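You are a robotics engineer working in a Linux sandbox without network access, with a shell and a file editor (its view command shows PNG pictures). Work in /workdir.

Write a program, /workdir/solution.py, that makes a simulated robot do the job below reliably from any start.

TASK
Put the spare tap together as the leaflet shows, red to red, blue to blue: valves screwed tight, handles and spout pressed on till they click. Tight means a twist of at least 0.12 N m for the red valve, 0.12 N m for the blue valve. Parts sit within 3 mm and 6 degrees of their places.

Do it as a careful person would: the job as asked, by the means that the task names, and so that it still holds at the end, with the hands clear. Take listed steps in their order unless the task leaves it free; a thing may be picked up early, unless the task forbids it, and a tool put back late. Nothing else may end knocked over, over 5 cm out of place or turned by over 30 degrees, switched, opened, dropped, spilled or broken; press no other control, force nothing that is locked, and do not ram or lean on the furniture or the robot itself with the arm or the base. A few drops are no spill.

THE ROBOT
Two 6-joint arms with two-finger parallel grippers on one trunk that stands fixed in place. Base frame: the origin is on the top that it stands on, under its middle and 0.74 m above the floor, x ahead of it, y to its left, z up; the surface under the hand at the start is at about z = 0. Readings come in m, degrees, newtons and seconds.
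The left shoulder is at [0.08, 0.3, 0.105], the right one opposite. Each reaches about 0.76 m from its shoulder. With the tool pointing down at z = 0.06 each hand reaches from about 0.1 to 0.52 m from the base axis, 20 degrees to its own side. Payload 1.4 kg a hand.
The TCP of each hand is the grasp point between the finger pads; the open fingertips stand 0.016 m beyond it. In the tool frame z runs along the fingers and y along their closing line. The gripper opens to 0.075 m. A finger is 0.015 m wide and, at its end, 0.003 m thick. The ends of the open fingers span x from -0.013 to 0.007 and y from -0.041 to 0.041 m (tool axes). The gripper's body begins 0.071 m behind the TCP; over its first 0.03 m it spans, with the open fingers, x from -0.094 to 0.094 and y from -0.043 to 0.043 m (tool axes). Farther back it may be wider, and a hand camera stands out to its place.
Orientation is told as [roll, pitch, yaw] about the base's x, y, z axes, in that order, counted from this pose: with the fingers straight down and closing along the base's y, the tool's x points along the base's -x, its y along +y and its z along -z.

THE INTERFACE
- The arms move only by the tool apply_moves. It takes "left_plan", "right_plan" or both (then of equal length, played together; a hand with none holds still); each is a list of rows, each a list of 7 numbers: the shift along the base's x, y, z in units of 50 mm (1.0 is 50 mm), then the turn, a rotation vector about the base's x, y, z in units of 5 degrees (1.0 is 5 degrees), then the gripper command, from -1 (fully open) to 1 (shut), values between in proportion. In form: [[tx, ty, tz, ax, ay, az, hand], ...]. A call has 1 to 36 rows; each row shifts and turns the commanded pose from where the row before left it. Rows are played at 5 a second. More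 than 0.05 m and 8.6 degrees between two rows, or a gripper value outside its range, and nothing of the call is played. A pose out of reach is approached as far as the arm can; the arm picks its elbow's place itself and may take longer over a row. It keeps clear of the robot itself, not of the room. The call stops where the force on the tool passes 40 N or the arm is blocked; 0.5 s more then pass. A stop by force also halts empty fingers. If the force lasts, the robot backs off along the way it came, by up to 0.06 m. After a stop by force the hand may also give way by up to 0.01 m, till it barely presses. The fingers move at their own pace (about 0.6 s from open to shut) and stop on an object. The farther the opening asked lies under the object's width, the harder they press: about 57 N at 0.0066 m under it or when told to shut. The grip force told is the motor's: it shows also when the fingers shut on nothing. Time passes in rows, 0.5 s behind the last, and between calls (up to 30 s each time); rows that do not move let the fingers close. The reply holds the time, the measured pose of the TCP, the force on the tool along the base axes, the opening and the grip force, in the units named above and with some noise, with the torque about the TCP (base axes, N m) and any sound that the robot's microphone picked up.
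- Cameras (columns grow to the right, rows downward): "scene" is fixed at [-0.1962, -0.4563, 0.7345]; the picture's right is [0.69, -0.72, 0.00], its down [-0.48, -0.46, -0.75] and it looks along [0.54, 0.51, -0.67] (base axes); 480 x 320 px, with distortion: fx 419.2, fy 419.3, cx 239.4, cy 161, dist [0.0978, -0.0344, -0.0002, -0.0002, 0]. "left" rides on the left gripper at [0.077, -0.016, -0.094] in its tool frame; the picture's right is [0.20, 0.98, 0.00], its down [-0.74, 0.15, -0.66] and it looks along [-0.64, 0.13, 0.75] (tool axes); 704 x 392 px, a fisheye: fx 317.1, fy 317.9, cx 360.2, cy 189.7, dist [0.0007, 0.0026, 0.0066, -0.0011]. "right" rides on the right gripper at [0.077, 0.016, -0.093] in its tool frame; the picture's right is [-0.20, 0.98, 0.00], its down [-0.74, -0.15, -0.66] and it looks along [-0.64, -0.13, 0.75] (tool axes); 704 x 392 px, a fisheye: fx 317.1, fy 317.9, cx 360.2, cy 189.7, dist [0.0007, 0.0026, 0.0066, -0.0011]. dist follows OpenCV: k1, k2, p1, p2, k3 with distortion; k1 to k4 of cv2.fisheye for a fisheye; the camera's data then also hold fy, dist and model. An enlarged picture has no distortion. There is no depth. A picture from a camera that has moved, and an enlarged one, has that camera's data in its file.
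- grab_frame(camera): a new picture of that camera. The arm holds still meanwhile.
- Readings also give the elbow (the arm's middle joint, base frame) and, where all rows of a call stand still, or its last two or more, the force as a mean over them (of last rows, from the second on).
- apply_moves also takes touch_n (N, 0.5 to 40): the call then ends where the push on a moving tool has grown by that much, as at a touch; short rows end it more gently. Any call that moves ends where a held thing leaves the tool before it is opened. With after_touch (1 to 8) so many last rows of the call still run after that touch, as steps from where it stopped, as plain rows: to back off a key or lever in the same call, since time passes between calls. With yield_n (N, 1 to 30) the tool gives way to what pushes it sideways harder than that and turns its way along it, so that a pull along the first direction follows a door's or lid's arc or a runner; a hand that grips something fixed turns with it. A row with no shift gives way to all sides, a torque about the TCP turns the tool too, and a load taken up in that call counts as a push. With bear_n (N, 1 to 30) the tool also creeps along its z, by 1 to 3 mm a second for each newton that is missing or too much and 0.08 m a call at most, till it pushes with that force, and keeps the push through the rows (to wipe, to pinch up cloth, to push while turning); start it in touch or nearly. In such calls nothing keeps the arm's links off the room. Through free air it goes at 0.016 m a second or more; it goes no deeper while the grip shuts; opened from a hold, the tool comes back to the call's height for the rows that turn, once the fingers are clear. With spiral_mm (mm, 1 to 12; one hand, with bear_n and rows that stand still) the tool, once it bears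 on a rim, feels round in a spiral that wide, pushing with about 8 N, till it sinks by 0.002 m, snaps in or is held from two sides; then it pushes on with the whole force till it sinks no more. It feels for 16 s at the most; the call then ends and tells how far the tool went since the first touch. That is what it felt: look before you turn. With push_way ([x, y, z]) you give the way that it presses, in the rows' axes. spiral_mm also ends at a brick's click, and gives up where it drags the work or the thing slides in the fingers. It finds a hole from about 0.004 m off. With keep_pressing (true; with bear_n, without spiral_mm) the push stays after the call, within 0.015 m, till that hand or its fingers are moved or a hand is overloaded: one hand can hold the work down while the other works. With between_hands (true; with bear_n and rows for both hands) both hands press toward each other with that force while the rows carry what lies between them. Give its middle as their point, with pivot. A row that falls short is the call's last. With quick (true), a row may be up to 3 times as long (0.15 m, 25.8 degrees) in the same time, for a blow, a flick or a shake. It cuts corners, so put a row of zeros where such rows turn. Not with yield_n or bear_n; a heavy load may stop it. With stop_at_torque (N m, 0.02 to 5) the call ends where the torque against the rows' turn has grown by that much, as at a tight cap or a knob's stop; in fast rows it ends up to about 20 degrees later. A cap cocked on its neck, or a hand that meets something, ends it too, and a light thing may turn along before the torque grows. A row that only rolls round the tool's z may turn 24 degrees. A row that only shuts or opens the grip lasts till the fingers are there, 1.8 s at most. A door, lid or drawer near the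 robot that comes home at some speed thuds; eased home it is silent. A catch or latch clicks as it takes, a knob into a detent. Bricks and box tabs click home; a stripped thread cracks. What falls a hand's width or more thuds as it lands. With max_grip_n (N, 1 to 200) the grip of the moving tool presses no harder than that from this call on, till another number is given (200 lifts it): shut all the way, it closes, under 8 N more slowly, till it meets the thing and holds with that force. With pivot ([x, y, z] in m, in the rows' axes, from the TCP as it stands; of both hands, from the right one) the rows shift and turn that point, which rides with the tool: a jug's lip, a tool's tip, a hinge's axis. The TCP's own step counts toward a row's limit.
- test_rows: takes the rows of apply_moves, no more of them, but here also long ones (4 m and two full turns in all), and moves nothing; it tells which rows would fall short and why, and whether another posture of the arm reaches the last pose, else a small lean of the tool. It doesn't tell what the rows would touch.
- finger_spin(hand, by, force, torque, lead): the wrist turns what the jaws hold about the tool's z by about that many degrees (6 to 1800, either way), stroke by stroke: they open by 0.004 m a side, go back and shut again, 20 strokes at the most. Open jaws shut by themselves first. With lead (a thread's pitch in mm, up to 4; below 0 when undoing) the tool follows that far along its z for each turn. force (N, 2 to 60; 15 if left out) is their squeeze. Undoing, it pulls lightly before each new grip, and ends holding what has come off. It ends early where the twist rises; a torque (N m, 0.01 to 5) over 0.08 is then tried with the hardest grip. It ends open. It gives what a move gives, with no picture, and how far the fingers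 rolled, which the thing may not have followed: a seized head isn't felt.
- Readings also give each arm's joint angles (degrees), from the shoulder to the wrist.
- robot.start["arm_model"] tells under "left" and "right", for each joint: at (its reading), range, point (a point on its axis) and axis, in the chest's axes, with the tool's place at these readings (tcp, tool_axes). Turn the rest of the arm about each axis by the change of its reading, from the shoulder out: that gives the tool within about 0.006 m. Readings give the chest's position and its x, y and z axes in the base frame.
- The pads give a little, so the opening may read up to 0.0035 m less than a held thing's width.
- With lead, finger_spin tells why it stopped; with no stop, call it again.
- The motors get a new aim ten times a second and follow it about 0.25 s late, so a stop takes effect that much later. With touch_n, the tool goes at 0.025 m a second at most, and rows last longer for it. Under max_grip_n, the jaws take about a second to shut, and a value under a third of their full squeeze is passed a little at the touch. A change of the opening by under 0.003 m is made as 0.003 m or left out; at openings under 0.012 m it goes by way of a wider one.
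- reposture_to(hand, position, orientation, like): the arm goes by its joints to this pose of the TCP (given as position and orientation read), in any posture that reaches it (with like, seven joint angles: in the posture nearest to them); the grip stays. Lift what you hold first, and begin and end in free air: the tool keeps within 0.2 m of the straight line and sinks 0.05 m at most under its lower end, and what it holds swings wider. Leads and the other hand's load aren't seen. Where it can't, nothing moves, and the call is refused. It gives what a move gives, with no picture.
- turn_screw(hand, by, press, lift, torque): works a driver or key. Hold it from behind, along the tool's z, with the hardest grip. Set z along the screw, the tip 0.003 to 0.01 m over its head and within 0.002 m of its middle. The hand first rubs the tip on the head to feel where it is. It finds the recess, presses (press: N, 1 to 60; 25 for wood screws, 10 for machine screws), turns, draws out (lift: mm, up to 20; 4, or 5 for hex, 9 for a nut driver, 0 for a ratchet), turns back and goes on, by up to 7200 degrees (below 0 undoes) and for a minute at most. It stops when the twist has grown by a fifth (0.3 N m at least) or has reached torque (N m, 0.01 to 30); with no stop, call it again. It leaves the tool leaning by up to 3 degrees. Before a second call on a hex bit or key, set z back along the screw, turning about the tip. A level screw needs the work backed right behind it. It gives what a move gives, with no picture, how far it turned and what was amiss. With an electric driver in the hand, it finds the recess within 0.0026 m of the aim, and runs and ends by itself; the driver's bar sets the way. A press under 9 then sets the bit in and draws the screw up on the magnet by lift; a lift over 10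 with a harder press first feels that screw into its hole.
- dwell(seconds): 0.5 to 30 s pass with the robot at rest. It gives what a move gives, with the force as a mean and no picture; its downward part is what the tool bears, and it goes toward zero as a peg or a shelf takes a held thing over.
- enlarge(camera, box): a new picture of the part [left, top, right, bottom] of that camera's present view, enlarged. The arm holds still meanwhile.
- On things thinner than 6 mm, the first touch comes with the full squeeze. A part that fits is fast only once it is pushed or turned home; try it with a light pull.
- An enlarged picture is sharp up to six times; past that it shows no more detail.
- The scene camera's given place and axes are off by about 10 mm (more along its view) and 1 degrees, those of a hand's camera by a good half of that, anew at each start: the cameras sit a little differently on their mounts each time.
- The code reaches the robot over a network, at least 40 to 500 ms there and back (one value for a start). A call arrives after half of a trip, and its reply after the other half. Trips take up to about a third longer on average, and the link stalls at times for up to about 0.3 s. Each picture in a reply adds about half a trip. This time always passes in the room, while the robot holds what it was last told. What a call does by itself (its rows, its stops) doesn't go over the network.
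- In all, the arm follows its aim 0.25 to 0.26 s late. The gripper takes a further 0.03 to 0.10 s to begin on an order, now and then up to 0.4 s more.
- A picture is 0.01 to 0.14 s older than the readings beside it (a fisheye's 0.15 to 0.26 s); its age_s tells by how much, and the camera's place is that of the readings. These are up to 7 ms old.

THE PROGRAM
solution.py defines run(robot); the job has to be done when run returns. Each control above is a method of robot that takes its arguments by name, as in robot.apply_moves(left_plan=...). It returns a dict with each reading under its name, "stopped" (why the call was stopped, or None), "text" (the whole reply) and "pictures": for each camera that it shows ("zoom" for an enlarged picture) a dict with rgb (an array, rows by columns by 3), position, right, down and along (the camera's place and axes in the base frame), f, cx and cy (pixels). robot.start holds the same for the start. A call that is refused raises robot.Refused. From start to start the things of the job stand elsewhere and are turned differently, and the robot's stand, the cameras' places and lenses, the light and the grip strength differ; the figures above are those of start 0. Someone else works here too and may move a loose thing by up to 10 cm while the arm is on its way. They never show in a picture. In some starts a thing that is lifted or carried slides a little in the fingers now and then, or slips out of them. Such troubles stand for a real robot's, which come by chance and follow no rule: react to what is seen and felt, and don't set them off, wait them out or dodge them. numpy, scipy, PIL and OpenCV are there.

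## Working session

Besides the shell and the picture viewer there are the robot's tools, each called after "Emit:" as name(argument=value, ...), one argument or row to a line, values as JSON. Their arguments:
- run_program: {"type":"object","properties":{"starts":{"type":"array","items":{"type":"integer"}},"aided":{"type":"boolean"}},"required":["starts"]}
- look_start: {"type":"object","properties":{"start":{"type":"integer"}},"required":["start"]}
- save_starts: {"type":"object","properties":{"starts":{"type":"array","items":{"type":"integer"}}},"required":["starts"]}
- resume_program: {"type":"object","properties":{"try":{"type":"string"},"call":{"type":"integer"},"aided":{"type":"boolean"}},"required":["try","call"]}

Start 0 reads:
time: 0.0
left_position: [0.3987, 0.2979, 0.1312]
left_orientation: [-0.2, -0.2, 0.1]
left_wrist_force: [0.2, 0.2, 0.2]
left_torque: [0.0, -0.04, -0.01]
left_finger_gap: 0.075
left_gripper_force: 0.1
left_joint angles: [0.2, 24.9, 0.0, 72.7, 82.3, 89.8, 0.3]
left_elbow: [0.1911, 0.2992, 0.3442]
right_position: [0.3982, -0.2977, 0.1311]
right_orientation: [0.2, -0.1, 0.0]
right_wrist_force: [0.4, 0.3, -0.1]
right_torque: [0.03, 0.0, 0.0]
right_finger_gap: 0.075
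right_gripper_force: 0.0
right_joint angles: [0.3, 24.9, 0.0, 72.7, 82.3, 89.8, 0.3]
right_elbow: [0.191, -0.2988, 0.3439]
chest position: [0.0, 0.0001, 0.1048]
chest axes: [[1.0, 0.0, 0.0], [0.0, 1.0, 0.0], [0.0, 0.0, 1.0]]
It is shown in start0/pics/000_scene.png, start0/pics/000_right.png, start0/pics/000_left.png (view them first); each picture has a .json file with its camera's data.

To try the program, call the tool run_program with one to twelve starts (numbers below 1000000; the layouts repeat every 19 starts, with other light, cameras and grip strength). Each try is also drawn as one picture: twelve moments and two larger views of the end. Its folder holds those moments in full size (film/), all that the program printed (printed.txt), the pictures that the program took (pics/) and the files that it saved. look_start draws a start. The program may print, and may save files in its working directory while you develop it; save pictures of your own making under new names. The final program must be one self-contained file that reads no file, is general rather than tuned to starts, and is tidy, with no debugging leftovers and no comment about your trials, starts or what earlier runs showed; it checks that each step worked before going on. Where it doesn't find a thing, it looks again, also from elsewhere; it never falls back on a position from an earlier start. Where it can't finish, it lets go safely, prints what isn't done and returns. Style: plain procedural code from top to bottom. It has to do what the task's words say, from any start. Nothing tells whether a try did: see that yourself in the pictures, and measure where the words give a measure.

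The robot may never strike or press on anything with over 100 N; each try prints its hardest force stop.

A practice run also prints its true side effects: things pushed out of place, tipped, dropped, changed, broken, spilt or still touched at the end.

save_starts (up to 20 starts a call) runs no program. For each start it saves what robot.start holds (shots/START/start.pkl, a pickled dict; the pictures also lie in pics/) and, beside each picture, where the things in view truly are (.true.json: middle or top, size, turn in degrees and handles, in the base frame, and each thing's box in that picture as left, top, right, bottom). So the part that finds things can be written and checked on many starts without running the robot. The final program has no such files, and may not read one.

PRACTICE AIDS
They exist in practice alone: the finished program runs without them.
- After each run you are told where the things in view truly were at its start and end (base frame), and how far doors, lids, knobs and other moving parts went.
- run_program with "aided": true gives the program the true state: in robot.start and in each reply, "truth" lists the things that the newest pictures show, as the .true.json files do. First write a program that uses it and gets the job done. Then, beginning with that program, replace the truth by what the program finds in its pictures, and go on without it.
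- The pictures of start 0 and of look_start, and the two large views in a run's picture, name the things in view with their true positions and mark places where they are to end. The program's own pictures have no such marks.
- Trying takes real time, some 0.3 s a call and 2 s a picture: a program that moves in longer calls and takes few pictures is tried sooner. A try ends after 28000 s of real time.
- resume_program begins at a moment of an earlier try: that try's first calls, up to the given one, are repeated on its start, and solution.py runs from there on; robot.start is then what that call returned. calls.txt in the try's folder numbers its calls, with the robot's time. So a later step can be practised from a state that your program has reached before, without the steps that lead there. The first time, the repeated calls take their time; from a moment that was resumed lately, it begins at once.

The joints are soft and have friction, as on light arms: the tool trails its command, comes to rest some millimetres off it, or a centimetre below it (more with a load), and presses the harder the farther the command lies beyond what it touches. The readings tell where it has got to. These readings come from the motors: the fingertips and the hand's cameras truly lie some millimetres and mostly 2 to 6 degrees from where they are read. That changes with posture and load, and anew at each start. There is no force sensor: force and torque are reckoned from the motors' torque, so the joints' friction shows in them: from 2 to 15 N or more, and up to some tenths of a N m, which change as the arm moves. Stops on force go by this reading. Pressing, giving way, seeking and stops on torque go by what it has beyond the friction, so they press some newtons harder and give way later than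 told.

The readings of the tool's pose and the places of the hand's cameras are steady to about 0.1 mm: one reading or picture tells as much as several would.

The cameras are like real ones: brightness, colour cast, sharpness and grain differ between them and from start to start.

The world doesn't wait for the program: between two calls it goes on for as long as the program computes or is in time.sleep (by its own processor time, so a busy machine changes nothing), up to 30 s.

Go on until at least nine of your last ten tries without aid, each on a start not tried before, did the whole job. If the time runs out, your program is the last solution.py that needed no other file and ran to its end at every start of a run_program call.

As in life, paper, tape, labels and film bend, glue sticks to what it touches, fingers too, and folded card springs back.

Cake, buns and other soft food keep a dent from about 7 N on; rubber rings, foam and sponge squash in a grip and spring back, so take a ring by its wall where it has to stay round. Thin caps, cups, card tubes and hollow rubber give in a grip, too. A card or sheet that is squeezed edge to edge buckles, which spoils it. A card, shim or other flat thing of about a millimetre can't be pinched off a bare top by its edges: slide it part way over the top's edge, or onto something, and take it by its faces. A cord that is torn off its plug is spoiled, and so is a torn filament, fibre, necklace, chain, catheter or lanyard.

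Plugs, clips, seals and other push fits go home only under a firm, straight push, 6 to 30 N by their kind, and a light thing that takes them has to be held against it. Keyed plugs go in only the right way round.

```bash
cd /workdir; ls -laR . | head -50; cat start0/pics/*.json; nproc; free -g; python3 -c "import cv2, scipy, numpy; print(cv2.__version__, scipy.__version__, numpy.__version__)"; python3 --version; pip list 2>/dev/null
```

```text
.:
total 16
drwxr-xr-x  4 agent agent 4096 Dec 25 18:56 .
drwxr-xr-x 22 root  root  4096 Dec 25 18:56 ..
drwxr-xr-x  2 agent agent 4096 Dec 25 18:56 pics
drwxr-xr-x  3 agent agent 4096 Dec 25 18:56 start0

./pics:
total 8
drwxr-xr-x 2 agent agent 4096 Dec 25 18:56 .
drwxr-xr-x 4 agent agent 4096 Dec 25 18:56 ..

./start0:
total 12
drwxr-xr-x 3 agent agent 4096 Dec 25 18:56 .
drwxr-xr-x 4 agent agent 4096 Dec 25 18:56 ..
drwxr-xr-x 2 agent agent 4096 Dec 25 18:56 pics

./start0/pics:
total 1040
drwxr-xr-x 2 agent agent   4096 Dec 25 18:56 .
drwxr-xr-x 3 agent agent   4096 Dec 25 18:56 ..
-rw-r--r-- 1 agent agent    274 Jan  1  1970 000_left.json
-rw-r--r-- 1 agent agent 414257 Jan  1  1970 000_left.png
-rw-r--r-- 1 agent agent    273 Jan  1  1970 000_right.json
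-rw-r--r-- 1 agent agent 377573 Jan  1  1970 000_right.png
-rw-r--r-- 1 agent agent    280 Jan  1  1970 000_scene.json
-rw-r--r-- 1 agent agent 244528 Jan  1  1970 000_scene.png
{"position": [0.3216, 0.2816, 0.2254], "right": [-0.2033, 0.9791, -0.0045], "down": [0.7357, 0.1558, 0.6591], "along": [0.6461, 0.1307, -0.752], "f": 317.1, "cx": 360.2, "cy": 189.7, "fy": 317.9, "dist": [0.0007, 0.0026, 0.0066, -0.0011], "model": "fisheye", "age_s": 0.184}{"position": [0.3217, -0.2814, 0.224], "right": [0.2043, 0.9789, 0.0035], "down": [0.7367, -0.1561, 0.658], "along": [0.6447, -0.1319, -0.753], "f": 317.1, "cx": 360.2, "cy": 189.7, "fy": 317.9, "dist": [0.0007, 0.0026, 0.0066, -0.0011], "model": "fisheye", "age_s": 0.166}{"position": [-0.1962, -0.4563, 0.7345], "right": [0.6893, -0.7245, 0.0], "down": [-0.4823, -0.4589, -0.7462], "along": [0.5406, 0.5143, -0.6657], "f": 419.2, "cx": 239.4, "cy": 161.0, "fy": 419.3, "dist": [0.0978, -0.0344, -0.0002, -0.0002, 0], "model": "radial", "age_s": 0.124}2
               total        used        free      shared  buff/cache   available
Mem:               3           0           3           0           0           3
Swap:              0           0           0
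4.12.0 1.16.1 2.3.5
Python 3.13.15
```

View /workdir/start0/pics/000_scene.png

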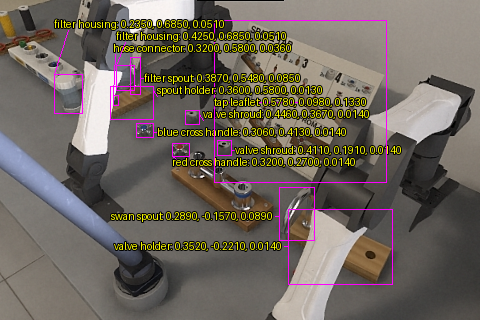

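View /workdir/start0/pics/000_right.png

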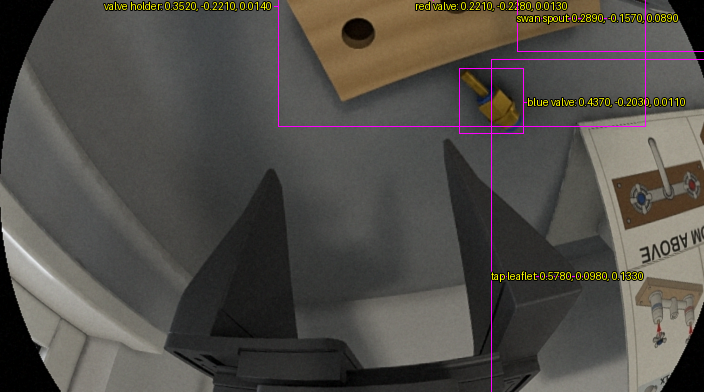

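View /workdir/start0/pics/000_left.png

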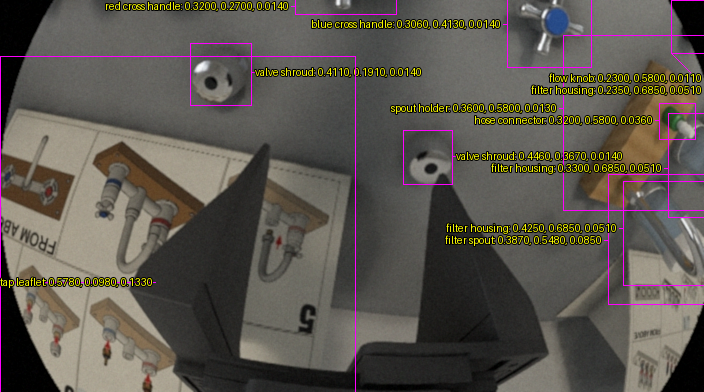

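Emit:
save_starts(
  starts=[0,1,2,3,4,5,6,7,8,9,10,11,12,13,14,15,16,17,18],
)

```text
shots/0: start.pkl, pics/000_scene.true.json, pics/000_right.true.json, pics/000_left.true.json
shots/1: start.pkl, pics/000_scene.true.json, pics/000_right.true.json, pics/000_left.true.json
shots/2: start.pkl, pics/000_scene.true.json, pics/000_right.true.json, pics/000_left.true.json
shots/3: start.pkl, pics/000_scene.true.json, pics/000_right.true.json, pics/000_left.true.json
shots/4: start.pkl, pics/000_scene.true.json, pics/000_right.true.json, pics/000_left.true.json
shots/5: start.pkl, pics/000_scene.true.json, pics/000_right.true.json, pics/000_left.true.json
shots/6: start.pkl, pics/000_scene.true.json, pics/000_right.true.json, pics/000_left.true.json
shots/7: start.pkl, pics/000_scene.true.json, pics/000_right.true.json, pics/000_left.true.json
shots/8: start.pkl, pics/000_scene.true.json, pics/000_right.true.json, pics/000_left.true.json
shots/9: start.pkl, pics/000_scene.true.json, pics/000_right.true.json, pics/000_left.true.json
shots/10: start.pkl, pics/000_scene.true.json, pics/000_right.true.json, pics/000_left.true.json
shots/11: start.pkl, pics/000_scene.true.json, pics/000_right.true.json, pics/000_left.true.json
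shots/12: start.pkl, pics/000_scene.true.json, pics/000_right.true.json, pics/000_left.true.json
shots/13: start.pkl, pics/000_scene.true.json, pics/000_right.true.json, pics/000_left.true.json
shots/14: start.pkl, pics/000_scene.true.json, pics/000_right.true.json, pics/000_left.true.json
shots/15: start.pkl, pics/000_scene.true.json, pics/000_right.true.json, pics/000_left.true.json
shots/16: start.pkl, pics/000_scene.true.json, pics/000_right.true.json, pics/000_left.true.json
shots/17: start.pkl, pics/000_scene.true.json, pics/000_right.true.json, pics/000_left.true.json
shots/18: start.pkl, pics/000_scene.true.json, pics/000_right.true.json, pics/000_left.true.json
```

Emit:
look_start(
  start=1,
)

```text
time: 0.0
left_position: [0.3995, 0.2977, 0.1168]
left_orientation: [-0.2, -0.4, 0.1]
left_wrist_force: [0.0, 0.6, -0.2]
left_torque: [0.02, -0.01, -0.03]
left_finger_gap: 0.075
left_gripper_force: 0.1
left_joint angles: [0.3, 24.6, 0.0, 76.4, 78.6, 89.8, 0.4]
left_elbow: [0.1901, 0.299, 0.3449]
right_position: [0.3981, -0.298, 0.1307]
right_orientation: [0.2, 0.0, -0.2]
right_wrist_force: [-0.4, -0.2, 0.0]
right_torque: [-0.02, 0.0, 0.05]
right_finger_gap: 0.075
right_gripper_force: 0.3
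right_joint angles: [0.2, 24.9, 0.0, 72.8, 82.3, 89.8, 0.4]
right_elbow: [0.191, -0.3, 0.3441]
chest position: [0.0001, 0.0, 0.105]
chest axes: [[1.0, 0.0, 0.0], [0.0, 1.0, 0.0], [0.0, 0.0, 1.0]]
pictures: runs/002_start1/pics/000_scene.png, runs/002_start1/pics/000_right.png, runs/002_start1/pics/000_left.png
```

```bash
cd /workdir; ls shots/0 shots/0/pics; cat shots/0/pics/000_scene.true.json; echo; cat shots/0/pics/000_right.true.json; echo; python3 -c "
import pickle
d=pickle.load(open('shots/0/start.pkl','rb'))
for k,v in d.items():
    if k=='pictures':
        for c,p in v.items(): print(c,{a:(b if a!='rgb' else b.shape) for a,b in p.items()})
    else: print(k,repr(v))
"
```

```text
shots/0:
pics
start.pkl

shots/0/pics:
000_left.json
000_left.png
000_left.true.json
000_right.json
000_right.png
000_right.true.json
000_scene.json
000_scene.png
000_scene.true.json
{"time_s": 0.0, "things": [{"name": "valve shroud", "centre": [0.446, 0.367, 0.014], "size": [0.039, 0.039, 0.027], "yaw": -143.0, "tilt": 0, "foot_top_z": [0.0, 0.027], "box": [185, 110, 199, 124]}, {"name": "valve shroud", "centre": [0.411, 0.191, 0.014], "size": [0.039, 0.039, 0.027], "yaw": 81.0, "tilt": 0, "foot_top_z": [0.0, 0.027], "box": [217, 140, 231, 155]}, {"name": "red valve", "centre": [0.221, -0.228, 0.013], "size": [0.027, 0.027, 0.062], "yaw": -122.0, "tilt": 93, "foot_top_z": [-0.002, 0.028]}, {"name": "red cross handle", "centre": [0.32, 0.27, 0.014], "size": [0.057, 0.057, 0.027], "yaw": 7.0, "tilt": 0, "foot_top_z": [0.0, 0.027], "box": [172, 143, 189, 156]}, {"name": "blue valve", "centre": [0.437, -0.203, 0.011], "size": [0.027, 0.027, 0.062], "yaw": 145.0, "tilt": 99, "foot_top_z": [-0.012, 0.034]}, {"name": "blue cross handle", "centre": [0.306, 0.413, 0.014], "size": [0.057, 0.057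, 0.027], "yaw": 96.0, "tilt": 0, "foot_top_z": [0.0, 0.027], "box": [136, 123, 153, 137]}, {"name": "swan spout", "centre": [0.289, -0.157, 0.089], "size": [0.028, 0.125, 0.166], "yaw": -84.0, "tilt": 2, "foot_top_z": [0.003, 0.174], "box": [279, 187, 314, 240]}, {"name": "valve holder", "centre": [0.352, -0.221, 0.014], "size": [0.2, 0.08, 0.027], "yaw": -80.0, "tilt": 0, "foot_top_z": [0.0, 0.027], "box": [288, 209, 392, 284]}, {"name": "tap leaflet", "centre": [0.578, 0.098, 0.133], "size": [0.42, 0.193, 0.265], "yaw": -91.0, "tilt": 0, "foot_top_z": [0.0, 0.265], "box": [214, 20, 386, 182]}, {"name": "filter spout", "centre": [0.387, 0.548, 0.085], "size": [0.018, 0.085, 0.159], "yaw": -30.0, "tilt": 3, "foot_top_z": [0.004, 0.167], "box": [130, 57, 140, 94]}, {"name": "hose connector", "centre": [0.32, 0.58, 0.036], "size": [0.019, 0.019, 0.05], "yaw": -90.0, "tilt": 0, "foot_top_z": [0.011, 0.061], "box": [113, 95, 118, 105]}, {"name": "spout holder", "centre": [0.36, 0.58, 0.013], "size": [0.07, 0.15, 0.025], "yaw": -90.0, "tilt": 0, "foot_top_z": [0.0, 0.025], "box": [110, 86, 153, 119]}, {"name": "flow knob", "centre": [0.23, 0.58, 0.011], "size": [0.028, 0.028, 0.021], "yaw": -90.0, "tilt": 0, "foot_top_z": [0.0, 0.021]}, {"name": "filter housing", "centre": [0.425, 0.685, 0.051], "size": [0.056, 0.056, 0.102], "yaw": -90.0, "tilt": 0, "foot_top_z": [0.0, 0.102], "box": [116, 65, 134, 90]}, {"name": "filter housing", "centre": [0.33, 0.685, 0.051], "size": [0.056, 0.056, 0.102], "yaw": -90.0, "tilt": 0, "foot_top_z": [0.0, 0.102]}, {"name": "filter housing", "centre": [0.235, 0.685, 0.051], "size": [0.056, 0.056, 0.102], "yaw": -90.0, "tilt": 0, "foot_top_z": [0.0, 0.102], "box": [54, 74, 82, 113]}]}
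{"time_s": 0.0, "things": [{"name": "valve shroud", "centre": [0.446, 0.367, 0.014], "size": [0.039, 0.039, 0.027], "yaw": -143.0, "tilt": 0, "foot_top_z": [0.0, 0.027]}, {"name": "valve shroud", "centre": [0.411, 0.191, 0.014], "size": [0.039, 0.039, 0.027], "yaw": 81.0, "tilt": 0, "foot_top_z": [0.0, 0.027]}, {"name": "red valve", "centre": [0.221, -0.228, 0.013], "size": [0.027, 0.027, 0.062], "yaw": -122.0, "tilt": 93, "foot_top_z": [-0.002, 0.028], "box": [415, -174, 452, -166]}, {"name": "red cross handle", "centre": [0.32, 0.27, 0.014], "size": [0.057, 0.057, 0.027], "yaw": 7.0, "tilt": 0, "foot_top_z": [0.0, 0.027]}, {"name": "blue valve", "centre": [0.437, -0.203, 0.011], "size": [0.027, 0.027, 0.062], "yaw": 145.0, "tilt": 99, "foot_top_z": [-0.012, 0.034], "box": [459, 68, 523, 133]}, {"name": "blue cross handle", "centre": [0.306, 0.413, 0.014], "size": [0.057, 0.057, 0.027], "yaw": 96.0, "tilt": 0, "foot_top_z": [0.0, 0.027]}, {"name": "swan spout", "centre": [0.289, -0.157, 0.089], "size": [0.028, 0.125, 0.166], "yaw": -84.0, "tilt": 2, "foot_top_z": [0.003, 0.174], "box": [517, -100, 709, 51]}, {"name": "valve holder", "centre": [0.352, -0.221, 0.014], "size": [0.2, 0.08, 0.027], "yaw": -80.0, "tilt": 0, "foot_top_z": [0.0, 0.027], "box": [278, -132, 645, 126]}, {"name": "tap leaflet", "centre": [0.578, 0.098, 0.133], "size": [0.42, 0.193, 0.265], "yaw": -91.0, "tilt": 0, "foot_top_z": [0.0, 0.265], "box": [491, 59, 720, 497]}, {"name": "filter spout", "centre": [0.387, 0.548, 0.085], "size": [0.018, 0.085, 0.159], "yaw": -30.0, "tilt": 3, "foot_top_z": [0.004, 0.167]}, {"name": "hose connector", "centre": [0.32, 0.58, 0.036], "size": [0.019, 0.019, 0.05], "yaw": -90.0, "tilt": 0, "foot_top_z": [0.011, 0.061]}, {"name": "spout holder", "centre": [0.36, 0.58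, 0.013], "size": [0.07, 0.15, 0.025], "yaw": -90.0, "tilt": 0, "foot_top_z": [0.0, 0.025]}, {"name": "flow knob", "centre": [0.23, 0.58, 0.011], "size": [0.028, 0.028, 0.021], "yaw": -90.0, "tilt": 0, "foot_top_z": [0.0, 0.021]}, {"name": "filter housing", "centre": [0.425, 0.685, 0.051], "size": [0.056, 0.056, 0.102], "yaw": -90.0, "tilt": 0, "foot_top_z": [0.0, 0.102]}, {"name": "filter housing", "centre": [0.33, 0.685, 0.051], "size": [0.056, 0.056, 0.102], "yaw": -90.0, "tilt": 0, "foot_top_z": [0.0, 0.102]}, {"name": "filter housing", "centre": [0.235, 0.685, 0.051], "size": [0.056, 0.056, 0.102], "yaw": -90.0, "tilt": 0, "foot_top_z": [0.0, 0.102]}]}
stopped None
text 'time: 0.0\nleft_position: [0.3987, 0.2979, 0.1312]\nleft_orientation: [-0.2, -0.2, 0.1]\nleft_wrist_force: [0.2, 0.2, 0.2]\nleft_torque: [0.0, -0.04, -0.01]\nleft_finger_gap: 0.075\nleft_gripper_force: 0.1\nleft_joint angles: [0.2, 24.9, 0.0, 72.7, 82.3, 89.8, 0.3]\nleft_elbow: [0.1911, 0.2992, 0.3442]\nright_position: [0.3982, -0.2977, 0.1311]\nright_orientation: [0.2, -0.1, 0.0]\nright_wrist_force: [0.4, 0.3, -0.1]\nright_torque: [0.03, 0.0, 0.0]\nright_finger_gap: 0.075\nright_gripper_force: 0.0\nright_joint angles: [0.3, 24.9, 0.0, 72.7, 82.3, 89.8, 0.3]\nright_elbow: [0.191, -0.2988, 0.3439]\nchest position: [0.0, 0.0001, 0.1048]\nchest axes: [[1.0, 0.0, 0.0], [0.0, 1.0, 0.0], [0.0, 0.0, 1.0]]'
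time 0.0
left_position [0.3987, 0.2979, 0.1312]
left_orientation [-0.2, -0.2, 0.1]
left_wrist_force [0.2, 0.2, 0.2]
left_torque [0.0, -0.04, -0.01]
left_finger_gap 0.075
left_gripper_force 0.1
left_joint angles [0.2, 24.9, 0.0, 72.7, 82.3, 89.8, 0.3]
left_elbow [0.1911, 0.2992, 0.3442]
right_position [0.3982, -0.2977, 0.1311]
right_orientation [0.2, -0.1, 0.0]
right_wrist_force [0.4, 0.3, -0.1]
right_torque [0.03, 0.0, 0.0]
right_finger_gap 0.075
right_gripper_force 0.0
right_joint angles [0.3, 24.9, 0.0, 72.7, 82.3, 89.8, 0.3]
right_elbow [0.191, -0.2988, 0.3439]
chest position [0.0, 0.0001, 0.1048]
chest axes [[1.0, 0.0, 0.0], [0.0, 1.0, 0.0], [0.0, 0.0, 1.0]]
scene {'position': array([-0.1962, -0.4563,  0.7345]), 'right': array([ 0.6893, -0.7245,  0.    ]), 'down': array([-0.4823, -0.4589, -0.7462]), 'along': array([ 0.5406,  0.5143, -0.6657]), 'f': 419.2, 'cx': 239.4, 'cy': 161.0, 'fy': 419.3, 'dist': array([ 0.0978, -0.0344, -0.0002, -0.0002,  0.    ]), 'model': 'radial', 'age_s': 0.124, 'rgb': (320, 480, 3)}
right {'position': array([ 0.3217, -0.2814,  0.224 ]), 'right': array([0.2043, 0.9789, 0.0035]), 'down': array([ 0.7367, -0.1561,  0.658 ]), 'along': array([ 0.6447, -0.1319, -0.753 ]), 'f': 317.1, 'cx': 360.2, 'cy': 189.7, 'fy': 317.9, 'dist': array([ 0.0007,  0.0026,  0.0066, -0.0011]), 'model': 'fisheye', 'age_s': 0.166, 'rgb': (392, 704, 3)}
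left {'position': array([0.3216, 0.2816, 0.2254]), 'right': array([-0.2033,  0.9791, -0.0045]), 'down': array([0.7357, 0.1558, 0.6591]), 'along': array([ 0.6461,  0.1307, -0.752 ]), 'f': 317.1, 'cx': 360.2, 'cy': 189.7, 'fy': 317.9, 'dist': array([ 0.0007,  0.0026,  0.0066, -0.0011]), 'model': 'fisheye', 'age_s': 0.184, 'rgb': (392, 704, 3)}
arm_model {'left': {'at': [0.22, 24.92, 0.0, 72.65, 82.26, 89.82, 0.28], 'range': [[-148.0, 173.0], [-88.0, 118.0], [0.0, 0.0], [2.0, 175.0], [-88.0, 88.0], [2.0, 178.0], [-118.0, 118.0]], 'point': [[0.06, 0.3, -0.0409], [0.08, 0.2999, 0.0], [0.08, 0.2999, 0.0], [0.1912, 0.2995, 0.2395], [0.442, 0.2985, 0.2666], [0.4817, 0.2984, 0.1927], [0.4423, 0.2984, 0.1573]], 'axis': [[0.0, 0.0, -1.0], [0.0039, 1.0, 0.0], [0.0, 0.0, 0.0], [0.0039, 1.0, 0.0], [0.0039, 1.0, 0.0], [1.0, -0.0039, 0.0028], [-0.0028, 0.0032, 1.0]], 'slides': [False, False, False, False, False, False, False], 'tcp': [0.3987, 0.2979, 0.0262], 'tool_axes': [[-1.0, -0.0011, -0.0028], [-0.0011, 1.0, -0.0032], [0.0028, -0.0032, -1.0]]}, 'right': {'at': [0.25, 24.94, 0.0, 72.72, 82.26, 89.8, 0.3], 'range': [[-148.0, 173.0], [-88.0, 118.0], [0.0, 0.0], [2.0, 175.0], [-88.0, 88.0], [2.0, 178.0], [-118.0, 118.0]], 'point': [[0.06, -0.3, -0.0409], [0.08, -0.2999, 0.0], [0.08, -0.2999, 0.0], [0.1913, -0.2994, 0.2394], [0.4421, -0.2983, 0.2662], [0.4817, -0.2981, 0.1923], [0.4423, -0.2982, 0.1569]], 'axis': [[0.0, 0.0, 1.0], [-0.0044, 1.0, 0.0], [0.0, 0.0, 0.0], [-0.0044, 1.0, 0.0], [-0.0044, 1.0, 0.0], [-1.0, -0.0044, -0.0014], [0.0014, 0.0034, -1.0]], 'slides': [False, False, False, False, False, False, False], 'tcp': [0.3985, -0.2977, 0.0259], 'tool_axes': [[-1.0, 0.0008, -0.0014], [0.0008, 1.0, 0.0034], [0.0014, 0.0034, -1.0]]}}
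```

View /workdir/runs/002_start1/pics/000_scene.png

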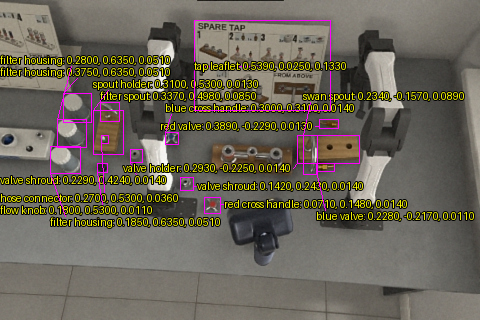

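```bash
cd /workdir; mkdir -p dev v; cat > dev/mont.py <<'E'
import pickle, numpy as np, cv2, json
ims=[]
for s in range(19):
    d=pickle.load(open(f'shots/{s}/start.pkl','rb'))
    p=d['pictures']['scene']
    im=p['rgb'][:,:,::-1].copy()
    cv2.putText(im,str(s),(5,20),0,0.7,(0,255,255),2)
    ims.append(im)
    print(s,p['position'],p['along'],p['f'],im.shape, d['left_position'],d['right_position'],d['chest position'])
ims.append(np.zeros_like(ims[0]))
cv2.imwrite('v/m0.png',np.vstack([np.hstack(ims[i*3:i*3+3]) for i in range(3)]))
cv2.imwrite('v/m1.png',np.vstack([np.hstack(ims[9+i*3:9+i*3+3]) for i in range(3)]))
for s in range(19):
    t=json.load(open(f'shots/{s}/pics/000_scene.true.json'))['things']
    print('---',s)
    for x in t:
        if any(k in x['name'] for k in ['valve','handle','swan','tap','body']):
            print('  ',x['name'],x['centre'],x['yaw'],x['tilt'], x['size'] if s==0 or 'body' in x['name'] else '', {k:v for k,v in x.items() if k not in ('name','centre','yaw','tilt','size','box','foot_top_z')} or '')
E
python3 dev/mont.py
```

```text
0 [-0.1962 -0.4563  0.7345] [ 0.5406  0.5143 -0.6657] 419.2 (320, 480, 3) [0.3987, 0.2979, 0.1312] [0.3982, -0.2977, 0.1311] [0.0, 0.0001, 0.1048]
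1 [-0.2779  0.0293  1.3527] [ 0.3599  0.0273 -0.9326] 419.2 (320, 480, 3) [0.3995, 0.2977, 0.1168] [0.3981, -0.298, 0.1307] [0.0001, 0.0, 0.105]
2 [-0.1071 -0.3262  0.9316] [ 0.3749  0.5501 -0.7463] 419.2 (320, 480, 3) [0.1587, 0.5397, 0.1316] [0.3982, -0.2978, 0.1308] [-0.0002, 0.0001, 0.105]
3 [-0.377   0.293   0.7261] [ 0.583  -0.4839 -0.6526] 376.4 (320, 480, 3) [0.3898, 0.219, 0.131] [0.3975, -0.2979, 0.1309] [-0.0001, -0.0001, 0.1049]
4 [-0.07   -0.3847  0.8412] [ 0.3912  0.5342 -0.7494] 419.2 (320, 480, 3) [0.3988, 0.2978, 0.1291] [0.3994, -0.2978, 0.1303] [-0.0, -0.0001, 0.1049]
5 [-0.1733 -0.4808  0.8044] [ 0.4962  0.5116 -0.7015] 419.2 (320, 480, 3) [0.3981, 0.2981, 0.1349] [0.3982, -0.2978, 0.131] [-0.0001, 0.0001, 0.1049]
6 [-0.2998  0.6596  0.6646] [ 0.473  -0.6322 -0.6137] 314.6 (320, 480, 3) [0.3992, 0.2977, 0.1187] [0.3977, -0.2982, 0.1311] [0.0001, 0.0001, 0.1048]
7 [-0.3052 -0.6713  1.0715] [ 0.4014  0.5562 -0.7277] 419.2 (320, 480, 3) [0.3998, 0.2974, 0.1138] [0.3988, -0.2977, 0.1307] [0.0, 0.0, 0.105]
8 [-0.0224  0.3985  0.8183] [ 0.27   -0.5454 -0.7935] 359.0 (320, 480, 3) [0.387, 0.2199, 0.1433] [0.3981, -0.2978, 0.131] [-0.0, -0.0, 0.1049]
9 [-0.0061  0.7059  0.8383] [ 0.2144 -0.6164 -0.7577] 308.2 (320, 480, 3) [0.3997, 0.2975, 0.1114] [0.3977, -0.2984, 0.1308] [0.0001, -0.0, 0.1051]
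10 [-0.0889 -0.3882  0.8865] [ 0.3786  0.5142 -0.7696] 419.2 (320, 480, 3) [0.3994, 0.2981, 0.1203] [0.3986, -0.2979, 0.1305] [0.0, 0.0001, 0.105]
11 [-0.1108 -0.4702  0.8305] [ 0.4109  0.4759 -0.7776] 378.9 (320, 480, 3) [0.3992, 0.2978, 0.1176] [0.3977, -0.2978, 0.1308] [-0.0, -0.0001, 0.1049]
12 [-0.1483 -0.3217  0.8833] [ 0.3725  0.4525 -0.8102] 385.5 (320, 480, 3) [0.2449, 0.4899, 0.1313] [0.3982, -0.2978, 0.1305] [0.0, -0.0001, 0.1051]
13 [-0.2562  0.5227  0.6835] [ 0.5379 -0.6221 -0.569 ] 419.2 (320, 480, 3) [0.3971, 0.2981, 0.1482] [0.3999, -0.2982, 0.1304] [0.0, 0.0002, 0.1049]
14 [-0.3501  0.6497  1.1568] [ 0.4653 -0.4118 -0.7835] 419.2 (320, 480, 3) [0.3978, 0.2972, 0.1363] [0.3976, -0.298, 0.1315] [-0.0001, 0.0001, 0.105]
15 [-0.19   -0.4345  0.7912] [ 0.441   0.5976 -0.6696] 419.2 (320, 480, 3) [0.3995, 0.2978, 0.1158] [0.3997, -0.2988, 0.1304] [0.0, 0.0, 0.105]
16 [-0.0583 -0.3938  0.9027] [ 0.3328  0.5668 -0.7536] 419.2 (320, 480, 3) [0.2063, 0.5177, 0.1329] [0.3976, -0.2976, 0.1312] [0.0001, -0.0003, 0.1049]
17 [-0.5271  1.5185  1.4163] [ 0.3542 -0.7104 -0.6081] 419.2 (320, 480, 3) [0.3966, 0.2974, 0.1317] [0.398, -0.2982, 0.1307] [0.0002, -0.0001, 0.1051]
18 [-0.2661  0.4382  0.8279] [ 0.5548 -0.4772 -0.6815] 419.2 (320, 480, 3) [0.3986, 0.2975, 0.1252] [0.3066, -0.2978, 0.1307] [-0.0, 0.0001, 0.105]
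--- 0
   valve shroud [0.446, 0.367, 0.014] -143.0 0 [0.039, 0.039, 0.027] 
   valve shroud [0.411, 0.191, 0.014] 81.0 0 [0.039, 0.039, 0.027] 
   red valve [0.221, -0.228, 0.013] -122.0 93 [0.027, 0.027, 0.062] 
   red cross handle [0.32, 0.27, 0.014] 7.0 0 [0.057, 0.057, 0.027] 
   blue valve [0.437, -0.203, 0.011] 145.0 99 [0.027, 0.027, 0.062] 
   blue cross handle [0.306, 0.413, 0.014] 96.0 0 [0.057, 0.057, 0.027] 
   swan spout [0.289, -0.157, 0.089] -84.0 2 [0.028, 0.125, 0.166] 
   valve holder [0.352, -0.221, 0.014] -80.0 0 [0.2, 0.08, 0.027] 
   tap leaflet [0.578, 0.098, 0.133] -91.0 0 [0.42, 0.193, 0.265] 
--- 1
   valve shroud [0.142, 0.243, 0.014] -32.0 0  
   valve shroud [0.229, 0.424, 0.014] 11.0 0  
   red valve [0.389, -0.229, 0.013] 84.0 93  
   red cross handle [0.071, 0.148, 0.014] -144.0 0  
   blue valve [0.228, -0.217, 0.011] -5.0 99  
   blue cross handle [0.3, 0.31, 0.014] -42.0 0  
   swan spout [0.234, -0.157, 0.089] -88.0 2  
   valve holder [0.293, -0.225, 0.014] -84.0 0  
   tap leaflet [0.539, 0.025, 0.133] -90.0 0  
--- 2
   valve shroud [0.375, 0.337, 0.014] -39.0 0  
   valve shroud [0.325, 0.504, 0.014] 102.0 0  
   red valve [0.414, 0.195, 0.013] 89.0 93  
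   red cross handle [0.415, 0.526, 0.014] 137.0 0  
   blue valve [0.224, 0.302, 0.011] 145.0 99  
   blue cross handle [0.109, 0.44, 0.014] -137.0 0  
   swan spout [0.267, 0.066, 0.089] -82.0 2  
   valve holder [0.333, 0.005, 0.014] -78.0 0  
--- 3
   valve shroud [0.192, 0.127, 0.014] 67.0 0  
   valve shroud [0.111, -0.036, 0.014] 20.0 0  
   red valve [0.187, -0.737, 0.011] -68.0 100  
   red cross handle [0.1, 0.119, 0.014] -46.0 0  
   blue valve [0.421, -0.242, 0.013] -97.0 93  
   blue cross handle [0.355, 0.08, 0.014] -10.0 0  
   swan spout [0.291, -0.357, 0.025] -34.0 101  
   valve holder [0.236, -0.415, 0.1] 10.0 105  
   tap leaflet [0.574, -0.103, 0.133] -90.0 0  
--- 4
   valve shroud [0.385, 0.437, 0.014] -57.0 0  
   valve shroud [0.426, 0.365, 0.014] 159.0 0  
   red valve [0.434, 0.037, 0.013] 160.0 93  
   red cross handle [0.2, 0.346, 0.014] -91.0 0  
   blue valve [0.352, 0.108, 0.013] -168.0 93  
   blue cross handle [0.303, 0.326, 0.014] -104.0 0  
   swan spout [0.316, -0.108, 0.089] -65.0 2  
   valve holder [0.397, -0.148, 0.014] -61.0 0  
   tap leaflet [0.606, 0.065, 0.133] -91.0 0  
--- 5
   valve shroud [0.336, 0.282, 0.014] -16.0 0  
   valve shroud [0.172, 0.022, 0.014] -85.0 0  
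   red valve [0.442, -0.315, 0.013] 172.0 93  
   red cross handle [0.419, 0.223, 0.014] -49.0 0  
   blue valve [0.27, -0.12, 0.013] -57.0 93  
   blue cross handle [0.43, 0.084, 0.014] -32.0 0  
   swan spout [0.218, -0.215, 0.089] -87.0 2  
   valve holder [0.279, -0.282, 0.014] -82.0 0  
   tap leaflet [0.601, 0.113, 0.133] -92.0 0  
--- 6
   valve shroud [0.263, 0.348, 0.014] -27.0 0  
   valve shroud [0.11, 0.446, 0.014] 125.0 0  
   red valve [0.16, -0.214, 0.013] 73.0 93  
   red cross handle [0.343, 0.241, 0.014] 26.0 0  
   blue valve [0.399, -0.21, 0.013] 164.0 93  
   blue cross handle [0.353, 0.114, 0.014] 30.0 0  
   swan spout [0.175, -0.112, 0.089] -101.0 2  
   valve holder [0.217, -0.191, 0.014] -97.0 0  
   tap leaflet [0.564, 0.097, 0.133] -90.0 0  
--- 7
   valve shroud [0.154, 0.21, 0.014] -95.0 0  
   valve shroud [0.222, 0.313, 0.014] 171.0 0  
   red valve [0.229, -0.169, 0.013] -93.0 93  
   red cross handle [0.564, 0.314, 0.014] 150.0 0  
   blue valve [0.209, -0.047, 0.011] 172.0 99  
   blue cross handle [0.383, -0.042, 0.014] 135.0 0  
   swan spout [0.368, -0.153, 0.089] -97.0 2  
   valve holder [0.415, -0.23, 0.014] -93.0 0  
   tap leaflet [0.583, -0.019, 0.133] -92.0 0  
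--- 8
   valve shroud [0.396, -0.043, 0.014] 158.0 0  
   valve shroud [0.397, 0.107, 0.014] 74.0 0  
   red valve [0.367, -0.193, 0.013] -130.0 93  
   red cross handle [0.112, 0.112, 0.014] 128.0 0  
   blue valve [0.435, -0.228, 0.013] 168.0 93  
   blue cross handle [0.206, -0.002, 0.014] -107.0 0  
   swan spout [0.263, -0.351, 0.089] -80.0 2  
   valve holder [0.331, -0.41, 0.014] -76.0 0  
   tap leaflet [0.6, -0.105, 0.133] -88.0 0  
--- 9
   valve shroud [0.127, 0.172, 0.014] -59.0 0  
   valve shroud [0.24, 0.461, 0.014] -158.0 0  
   red valve [0.399, 0.042, 0.013] 109.0 93  
   red cross handle [0.37, 0.281, 0.014] -6.0 0  
   blue valve [0.339, -0.241, 0.013] 152.0 93  
   blue cross handle [0.364, 0.174, 0.014] 99.0 0  
   swan spout [0.148, -0.049, 0.089] -65.0 2  
   tap leaflet [0.548, 0.18, 0.133] -90.0 0  
   valve holder [0.228, -0.088, 0.014] -61.0 0  
--- 10
   valve shroud [0.448, 0.256, 0.014] 39.0 0  
   valve shroud [0.469, 0.335, 0.014] 179.0 0  
   red valve [0.262, -0.09, 0.013] 93.0 93  
   red cross handle [0.135, 0.522, 0.014] -121.0 0  
   blue valve [0.415, -0.125, 0.013] 77.0 93  
   blue cross handle [0.378, 0.366, 0.014] -91.0 0  
   swan spout [0.397, 0.069, 0.089] -104.0 2  
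   tap leaflet [0.608, 0.138, 0.133] -89.0 0  
   valve holder [0.435, -0.013, 0.014] -100.0 0  
--- 11
   valve shroud [0.467, 0.36, 0.014] -2.0 0  
   valve shroud [0.147, 0.29, 0.014] 104.0 0  
   red valve [0.453, -0.039, 0.013] 111.0 93  
   red cross handle [0.406, 0.21, 0.014] -48.0 0  
   blue valve [0.34, -0.335, 0.011] -62.0 99  
   blue cross handle [0.273, 0.279, 0.014] -108.0 0  
   swan spout [0.274, -0.099, 0.089] -99.0 2  
   valve holder [0.319, -0.176, 0.014] -95.0 0  
   tap leaflet [0.608, 0.092, 0.133] -87.0 0  
--- 12
   valve shroud [0.185, 0.18, 0.014] -124.0 0  
   valve shroud [0.238, 0.391, 0.014] -12.0 0  
   red valve [0.292, -0.236, 0.013] -96.0 93  
   red cross handle [0.359, 0.479, 0.014] 2.0 0  
   blue valve [0.383, 0.052, 0.011] -180.0 99  
   blue cross handle [0.365, 0.394, 0.014] 92.0 0  
   swan spout [0.321, -0.053, 0.089] -90.0 2  
   valve holder [0.377, -0.123, 0.014] -86.0 0  
--- 13
   valve shroud [0.135, 0.088, 0.014] 45.0 0  
   valve shroud [0.278, 0.11, 0.014] 142.0 0  
   red valve [0.455, -0.172, 0.013] 112.0 93  
   red cross handle [0.366, -0.062, 0.014] -132.0 0  
   blue valve [0.403, -0.278, 0.011] -63.0 99  
   blue cross handle [0.397, 0.172, 0.014] 97.0 0  
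   swan spout [0.25, -0.368, 0.089] -124.0 2  
   tap leaflet [0.609, -0.187, 0.133] -89.0 0  
   valve holder [0.257, -0.457, 0.014] -120.0 0  
--- 14
   valve shroud [0.189, 0.146, 0.014] 34.0 0  
   valve shroud [0.216, 0.492, 0.014] 92.0 0  
   red valve [0.405, -0.178, 0.013] 175.0 93  
   red cross handle [0.421, 0.254, 0.014] 89.0 0  
   blue valve [0.406, -0.034, 0.012] -159.0 98  
   blue cross handle [0.191, 0.404, 0.014] 14.0 0  
   swan spout [0.292, -0.014, 0.089] -78.0 2  
   valve holder [0.362, -0.071, 0.014] -74.0 0  
   tap leaflet [0.59, 0.086, 0.133] -89.0 0  
--- 15
   valve shroud [0.362, 0.208, 0.014] -123.0 0  
   valve shroud [0.132, 0.523, 0.014] 50.0 0  
   red valve [0.384, -0.004, 0.013] -114.0 93  
   blue valve [0.299, 0.006, 0.013] -175.0 93  
   blue cross handle [0.122, 0.169, 0.014] 129.0 0  
   swan spout [0.255, -0.092, 0.089] -119.0 2  
   tap leaflet [0.531, 0.195, 0.133] -90.0 0  
   valve holder [0.271, -0.18, 0.014] -115.0 0  
--- 16
   valve shroud [0.261, 0.433, 0.014] -162.0 0  
   valve shroud [0.446, 0.483, 0.014] -99.0 0  
   red valve [0.211, 0.087, 0.013] 51.0 93  
   red cross handle [0.427, 0.187, 0.014] -24.0 0  
   blue valve [0.445, -0.107, 0.011] 177.0 99  
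   blue cross handle [0.238, 0.336, 0.014] -71.0 0  
   swan spout [0.3, -0.09, 0.089] -106.0 2  
   valve holder [0.335, -0.173, 0.014] -102.0 0  
--- 17
   valve shroud [0.336, 0.085, 0.014] 82.0 0  
   valve shroud [0.324, 0.331, 0.014] -171.0 0  
   red valve [0.365, 0.013, 0.013] 32.0 93  
   red cross handle [0.357, 0.203, 0.014] 115.0 0  
   blue valve [0.254, -0.231, 0.011] -17.0 99  
   blue cross handle [0.214, 0.295, 0.014] 154.0 0  
   swan spout [0.31, -0.071, 0.089] -89.0 2  
   valve holder [0.367, -0.14, 0.014] -85.0 0  
   tap leaflet [0.553, 0.059, 0.133] -89.0 0  
--- 18
   valve shroud [0.212, 0.147, 0.014] 160.0 0  
   valve shroud [0.459, 0.337, 0.014] -51.0 0  
   red valve [0.474, -0.215, 0.013] -9.0 93  
   red cross handle [0.395, 0.083, 0.014] 74.0 0  
   blue cross handle [0.11, 0.011, 0.014] 101.0 0  
   swan spout [0.223, -0.197, 0.089] -95.0 2  
   valve holder [0.274, -0.271, 0.014] -91.0 0  
   tap leaflet [0.609, -0.039, 0.133] -90.0 0  
```

View /workdir/v/m0.png

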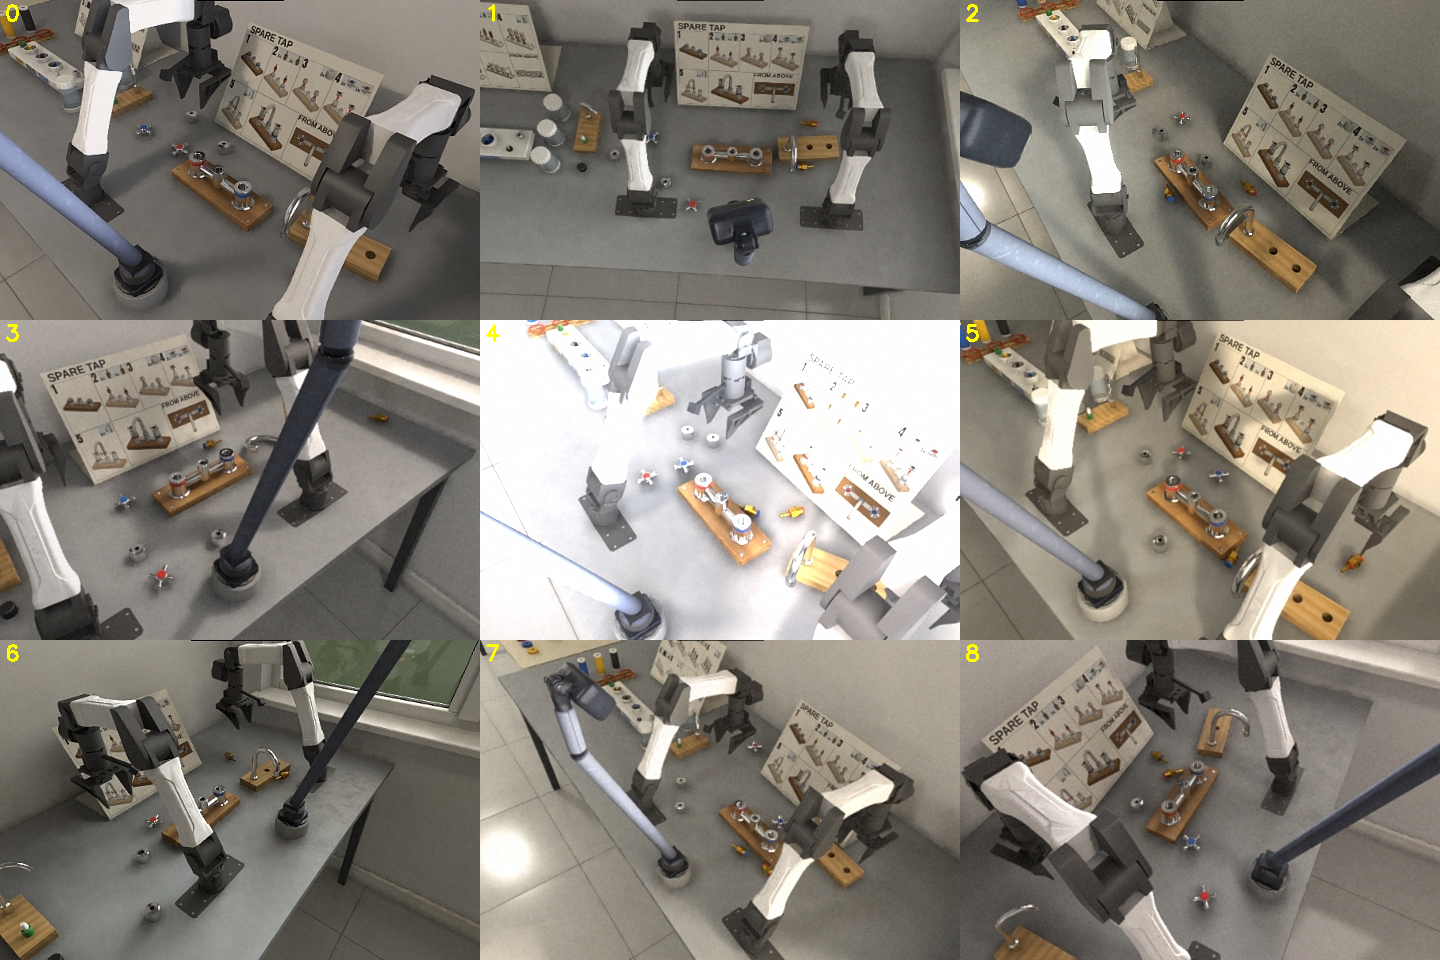

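View /workdir/v/m1.png

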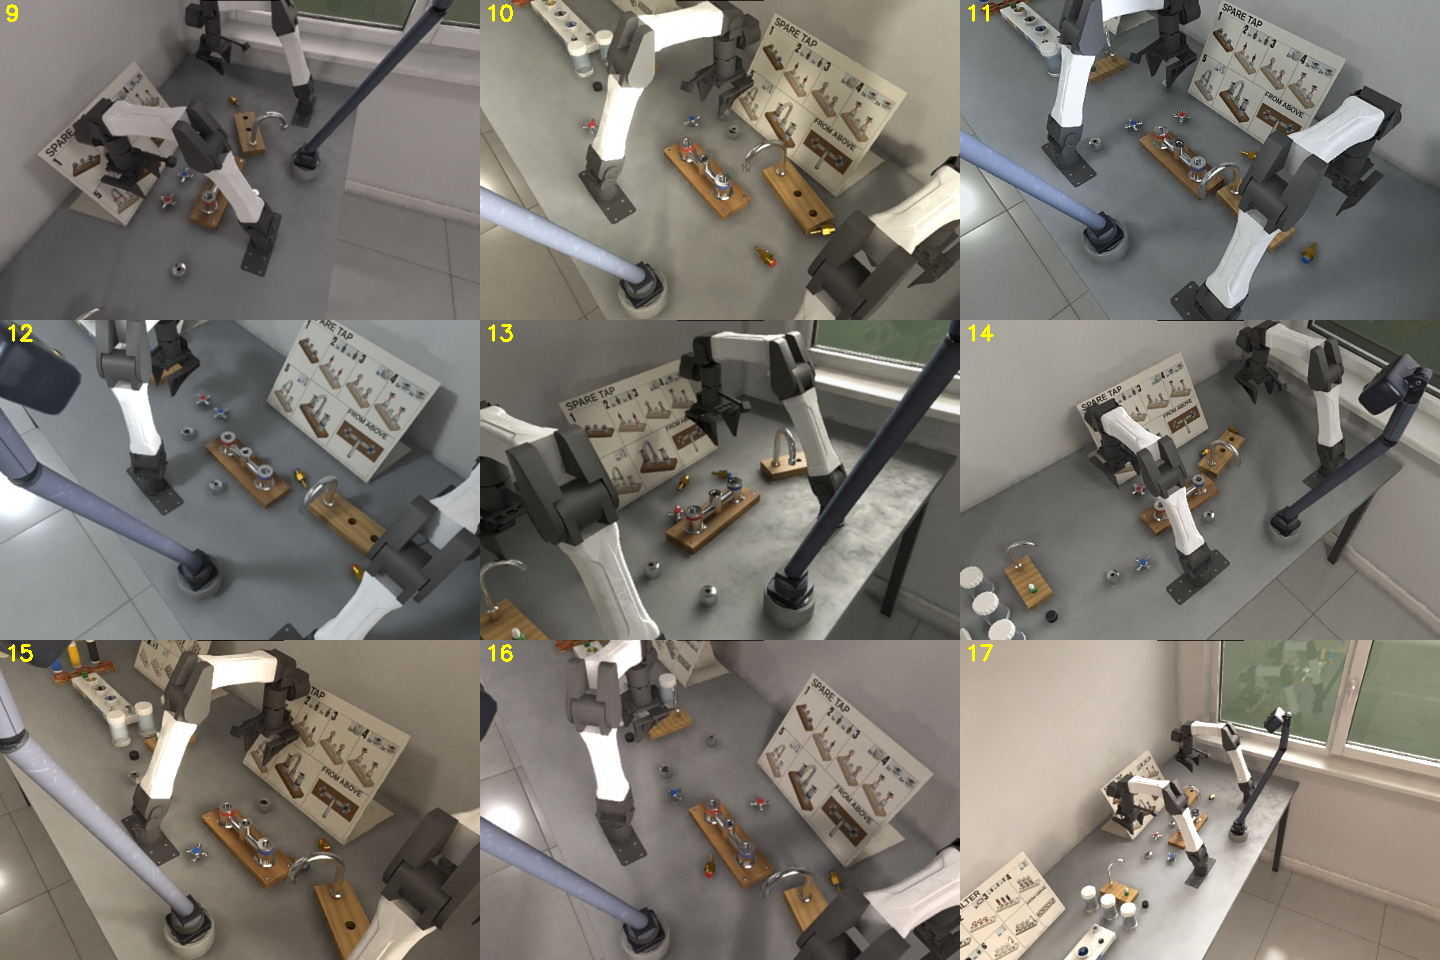

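```bash
cd /workdir; cat > solution.py <<'E'
import numpy as np, cv2, pickle
def run(robot):
    print(robot.start.get('truth'))
    print([m for m in dir(robot) if not m.startswith('_')])
    for i,b in enumerate([[190,15,335,112],[190,15,265,65],[260,15,335,65],[190,60,265,110],[260,60,335,110],[205,130,300,190],[285,110,375,180]]):
        r=robot.enlarge(camera='scene',box=b)
        print(r['text'])
        p=r['pictures']['zoom']
        print({k:(v if k!='rgb' else v.shape) for k,v in p.items()})
E
```

```text
(no output)
```

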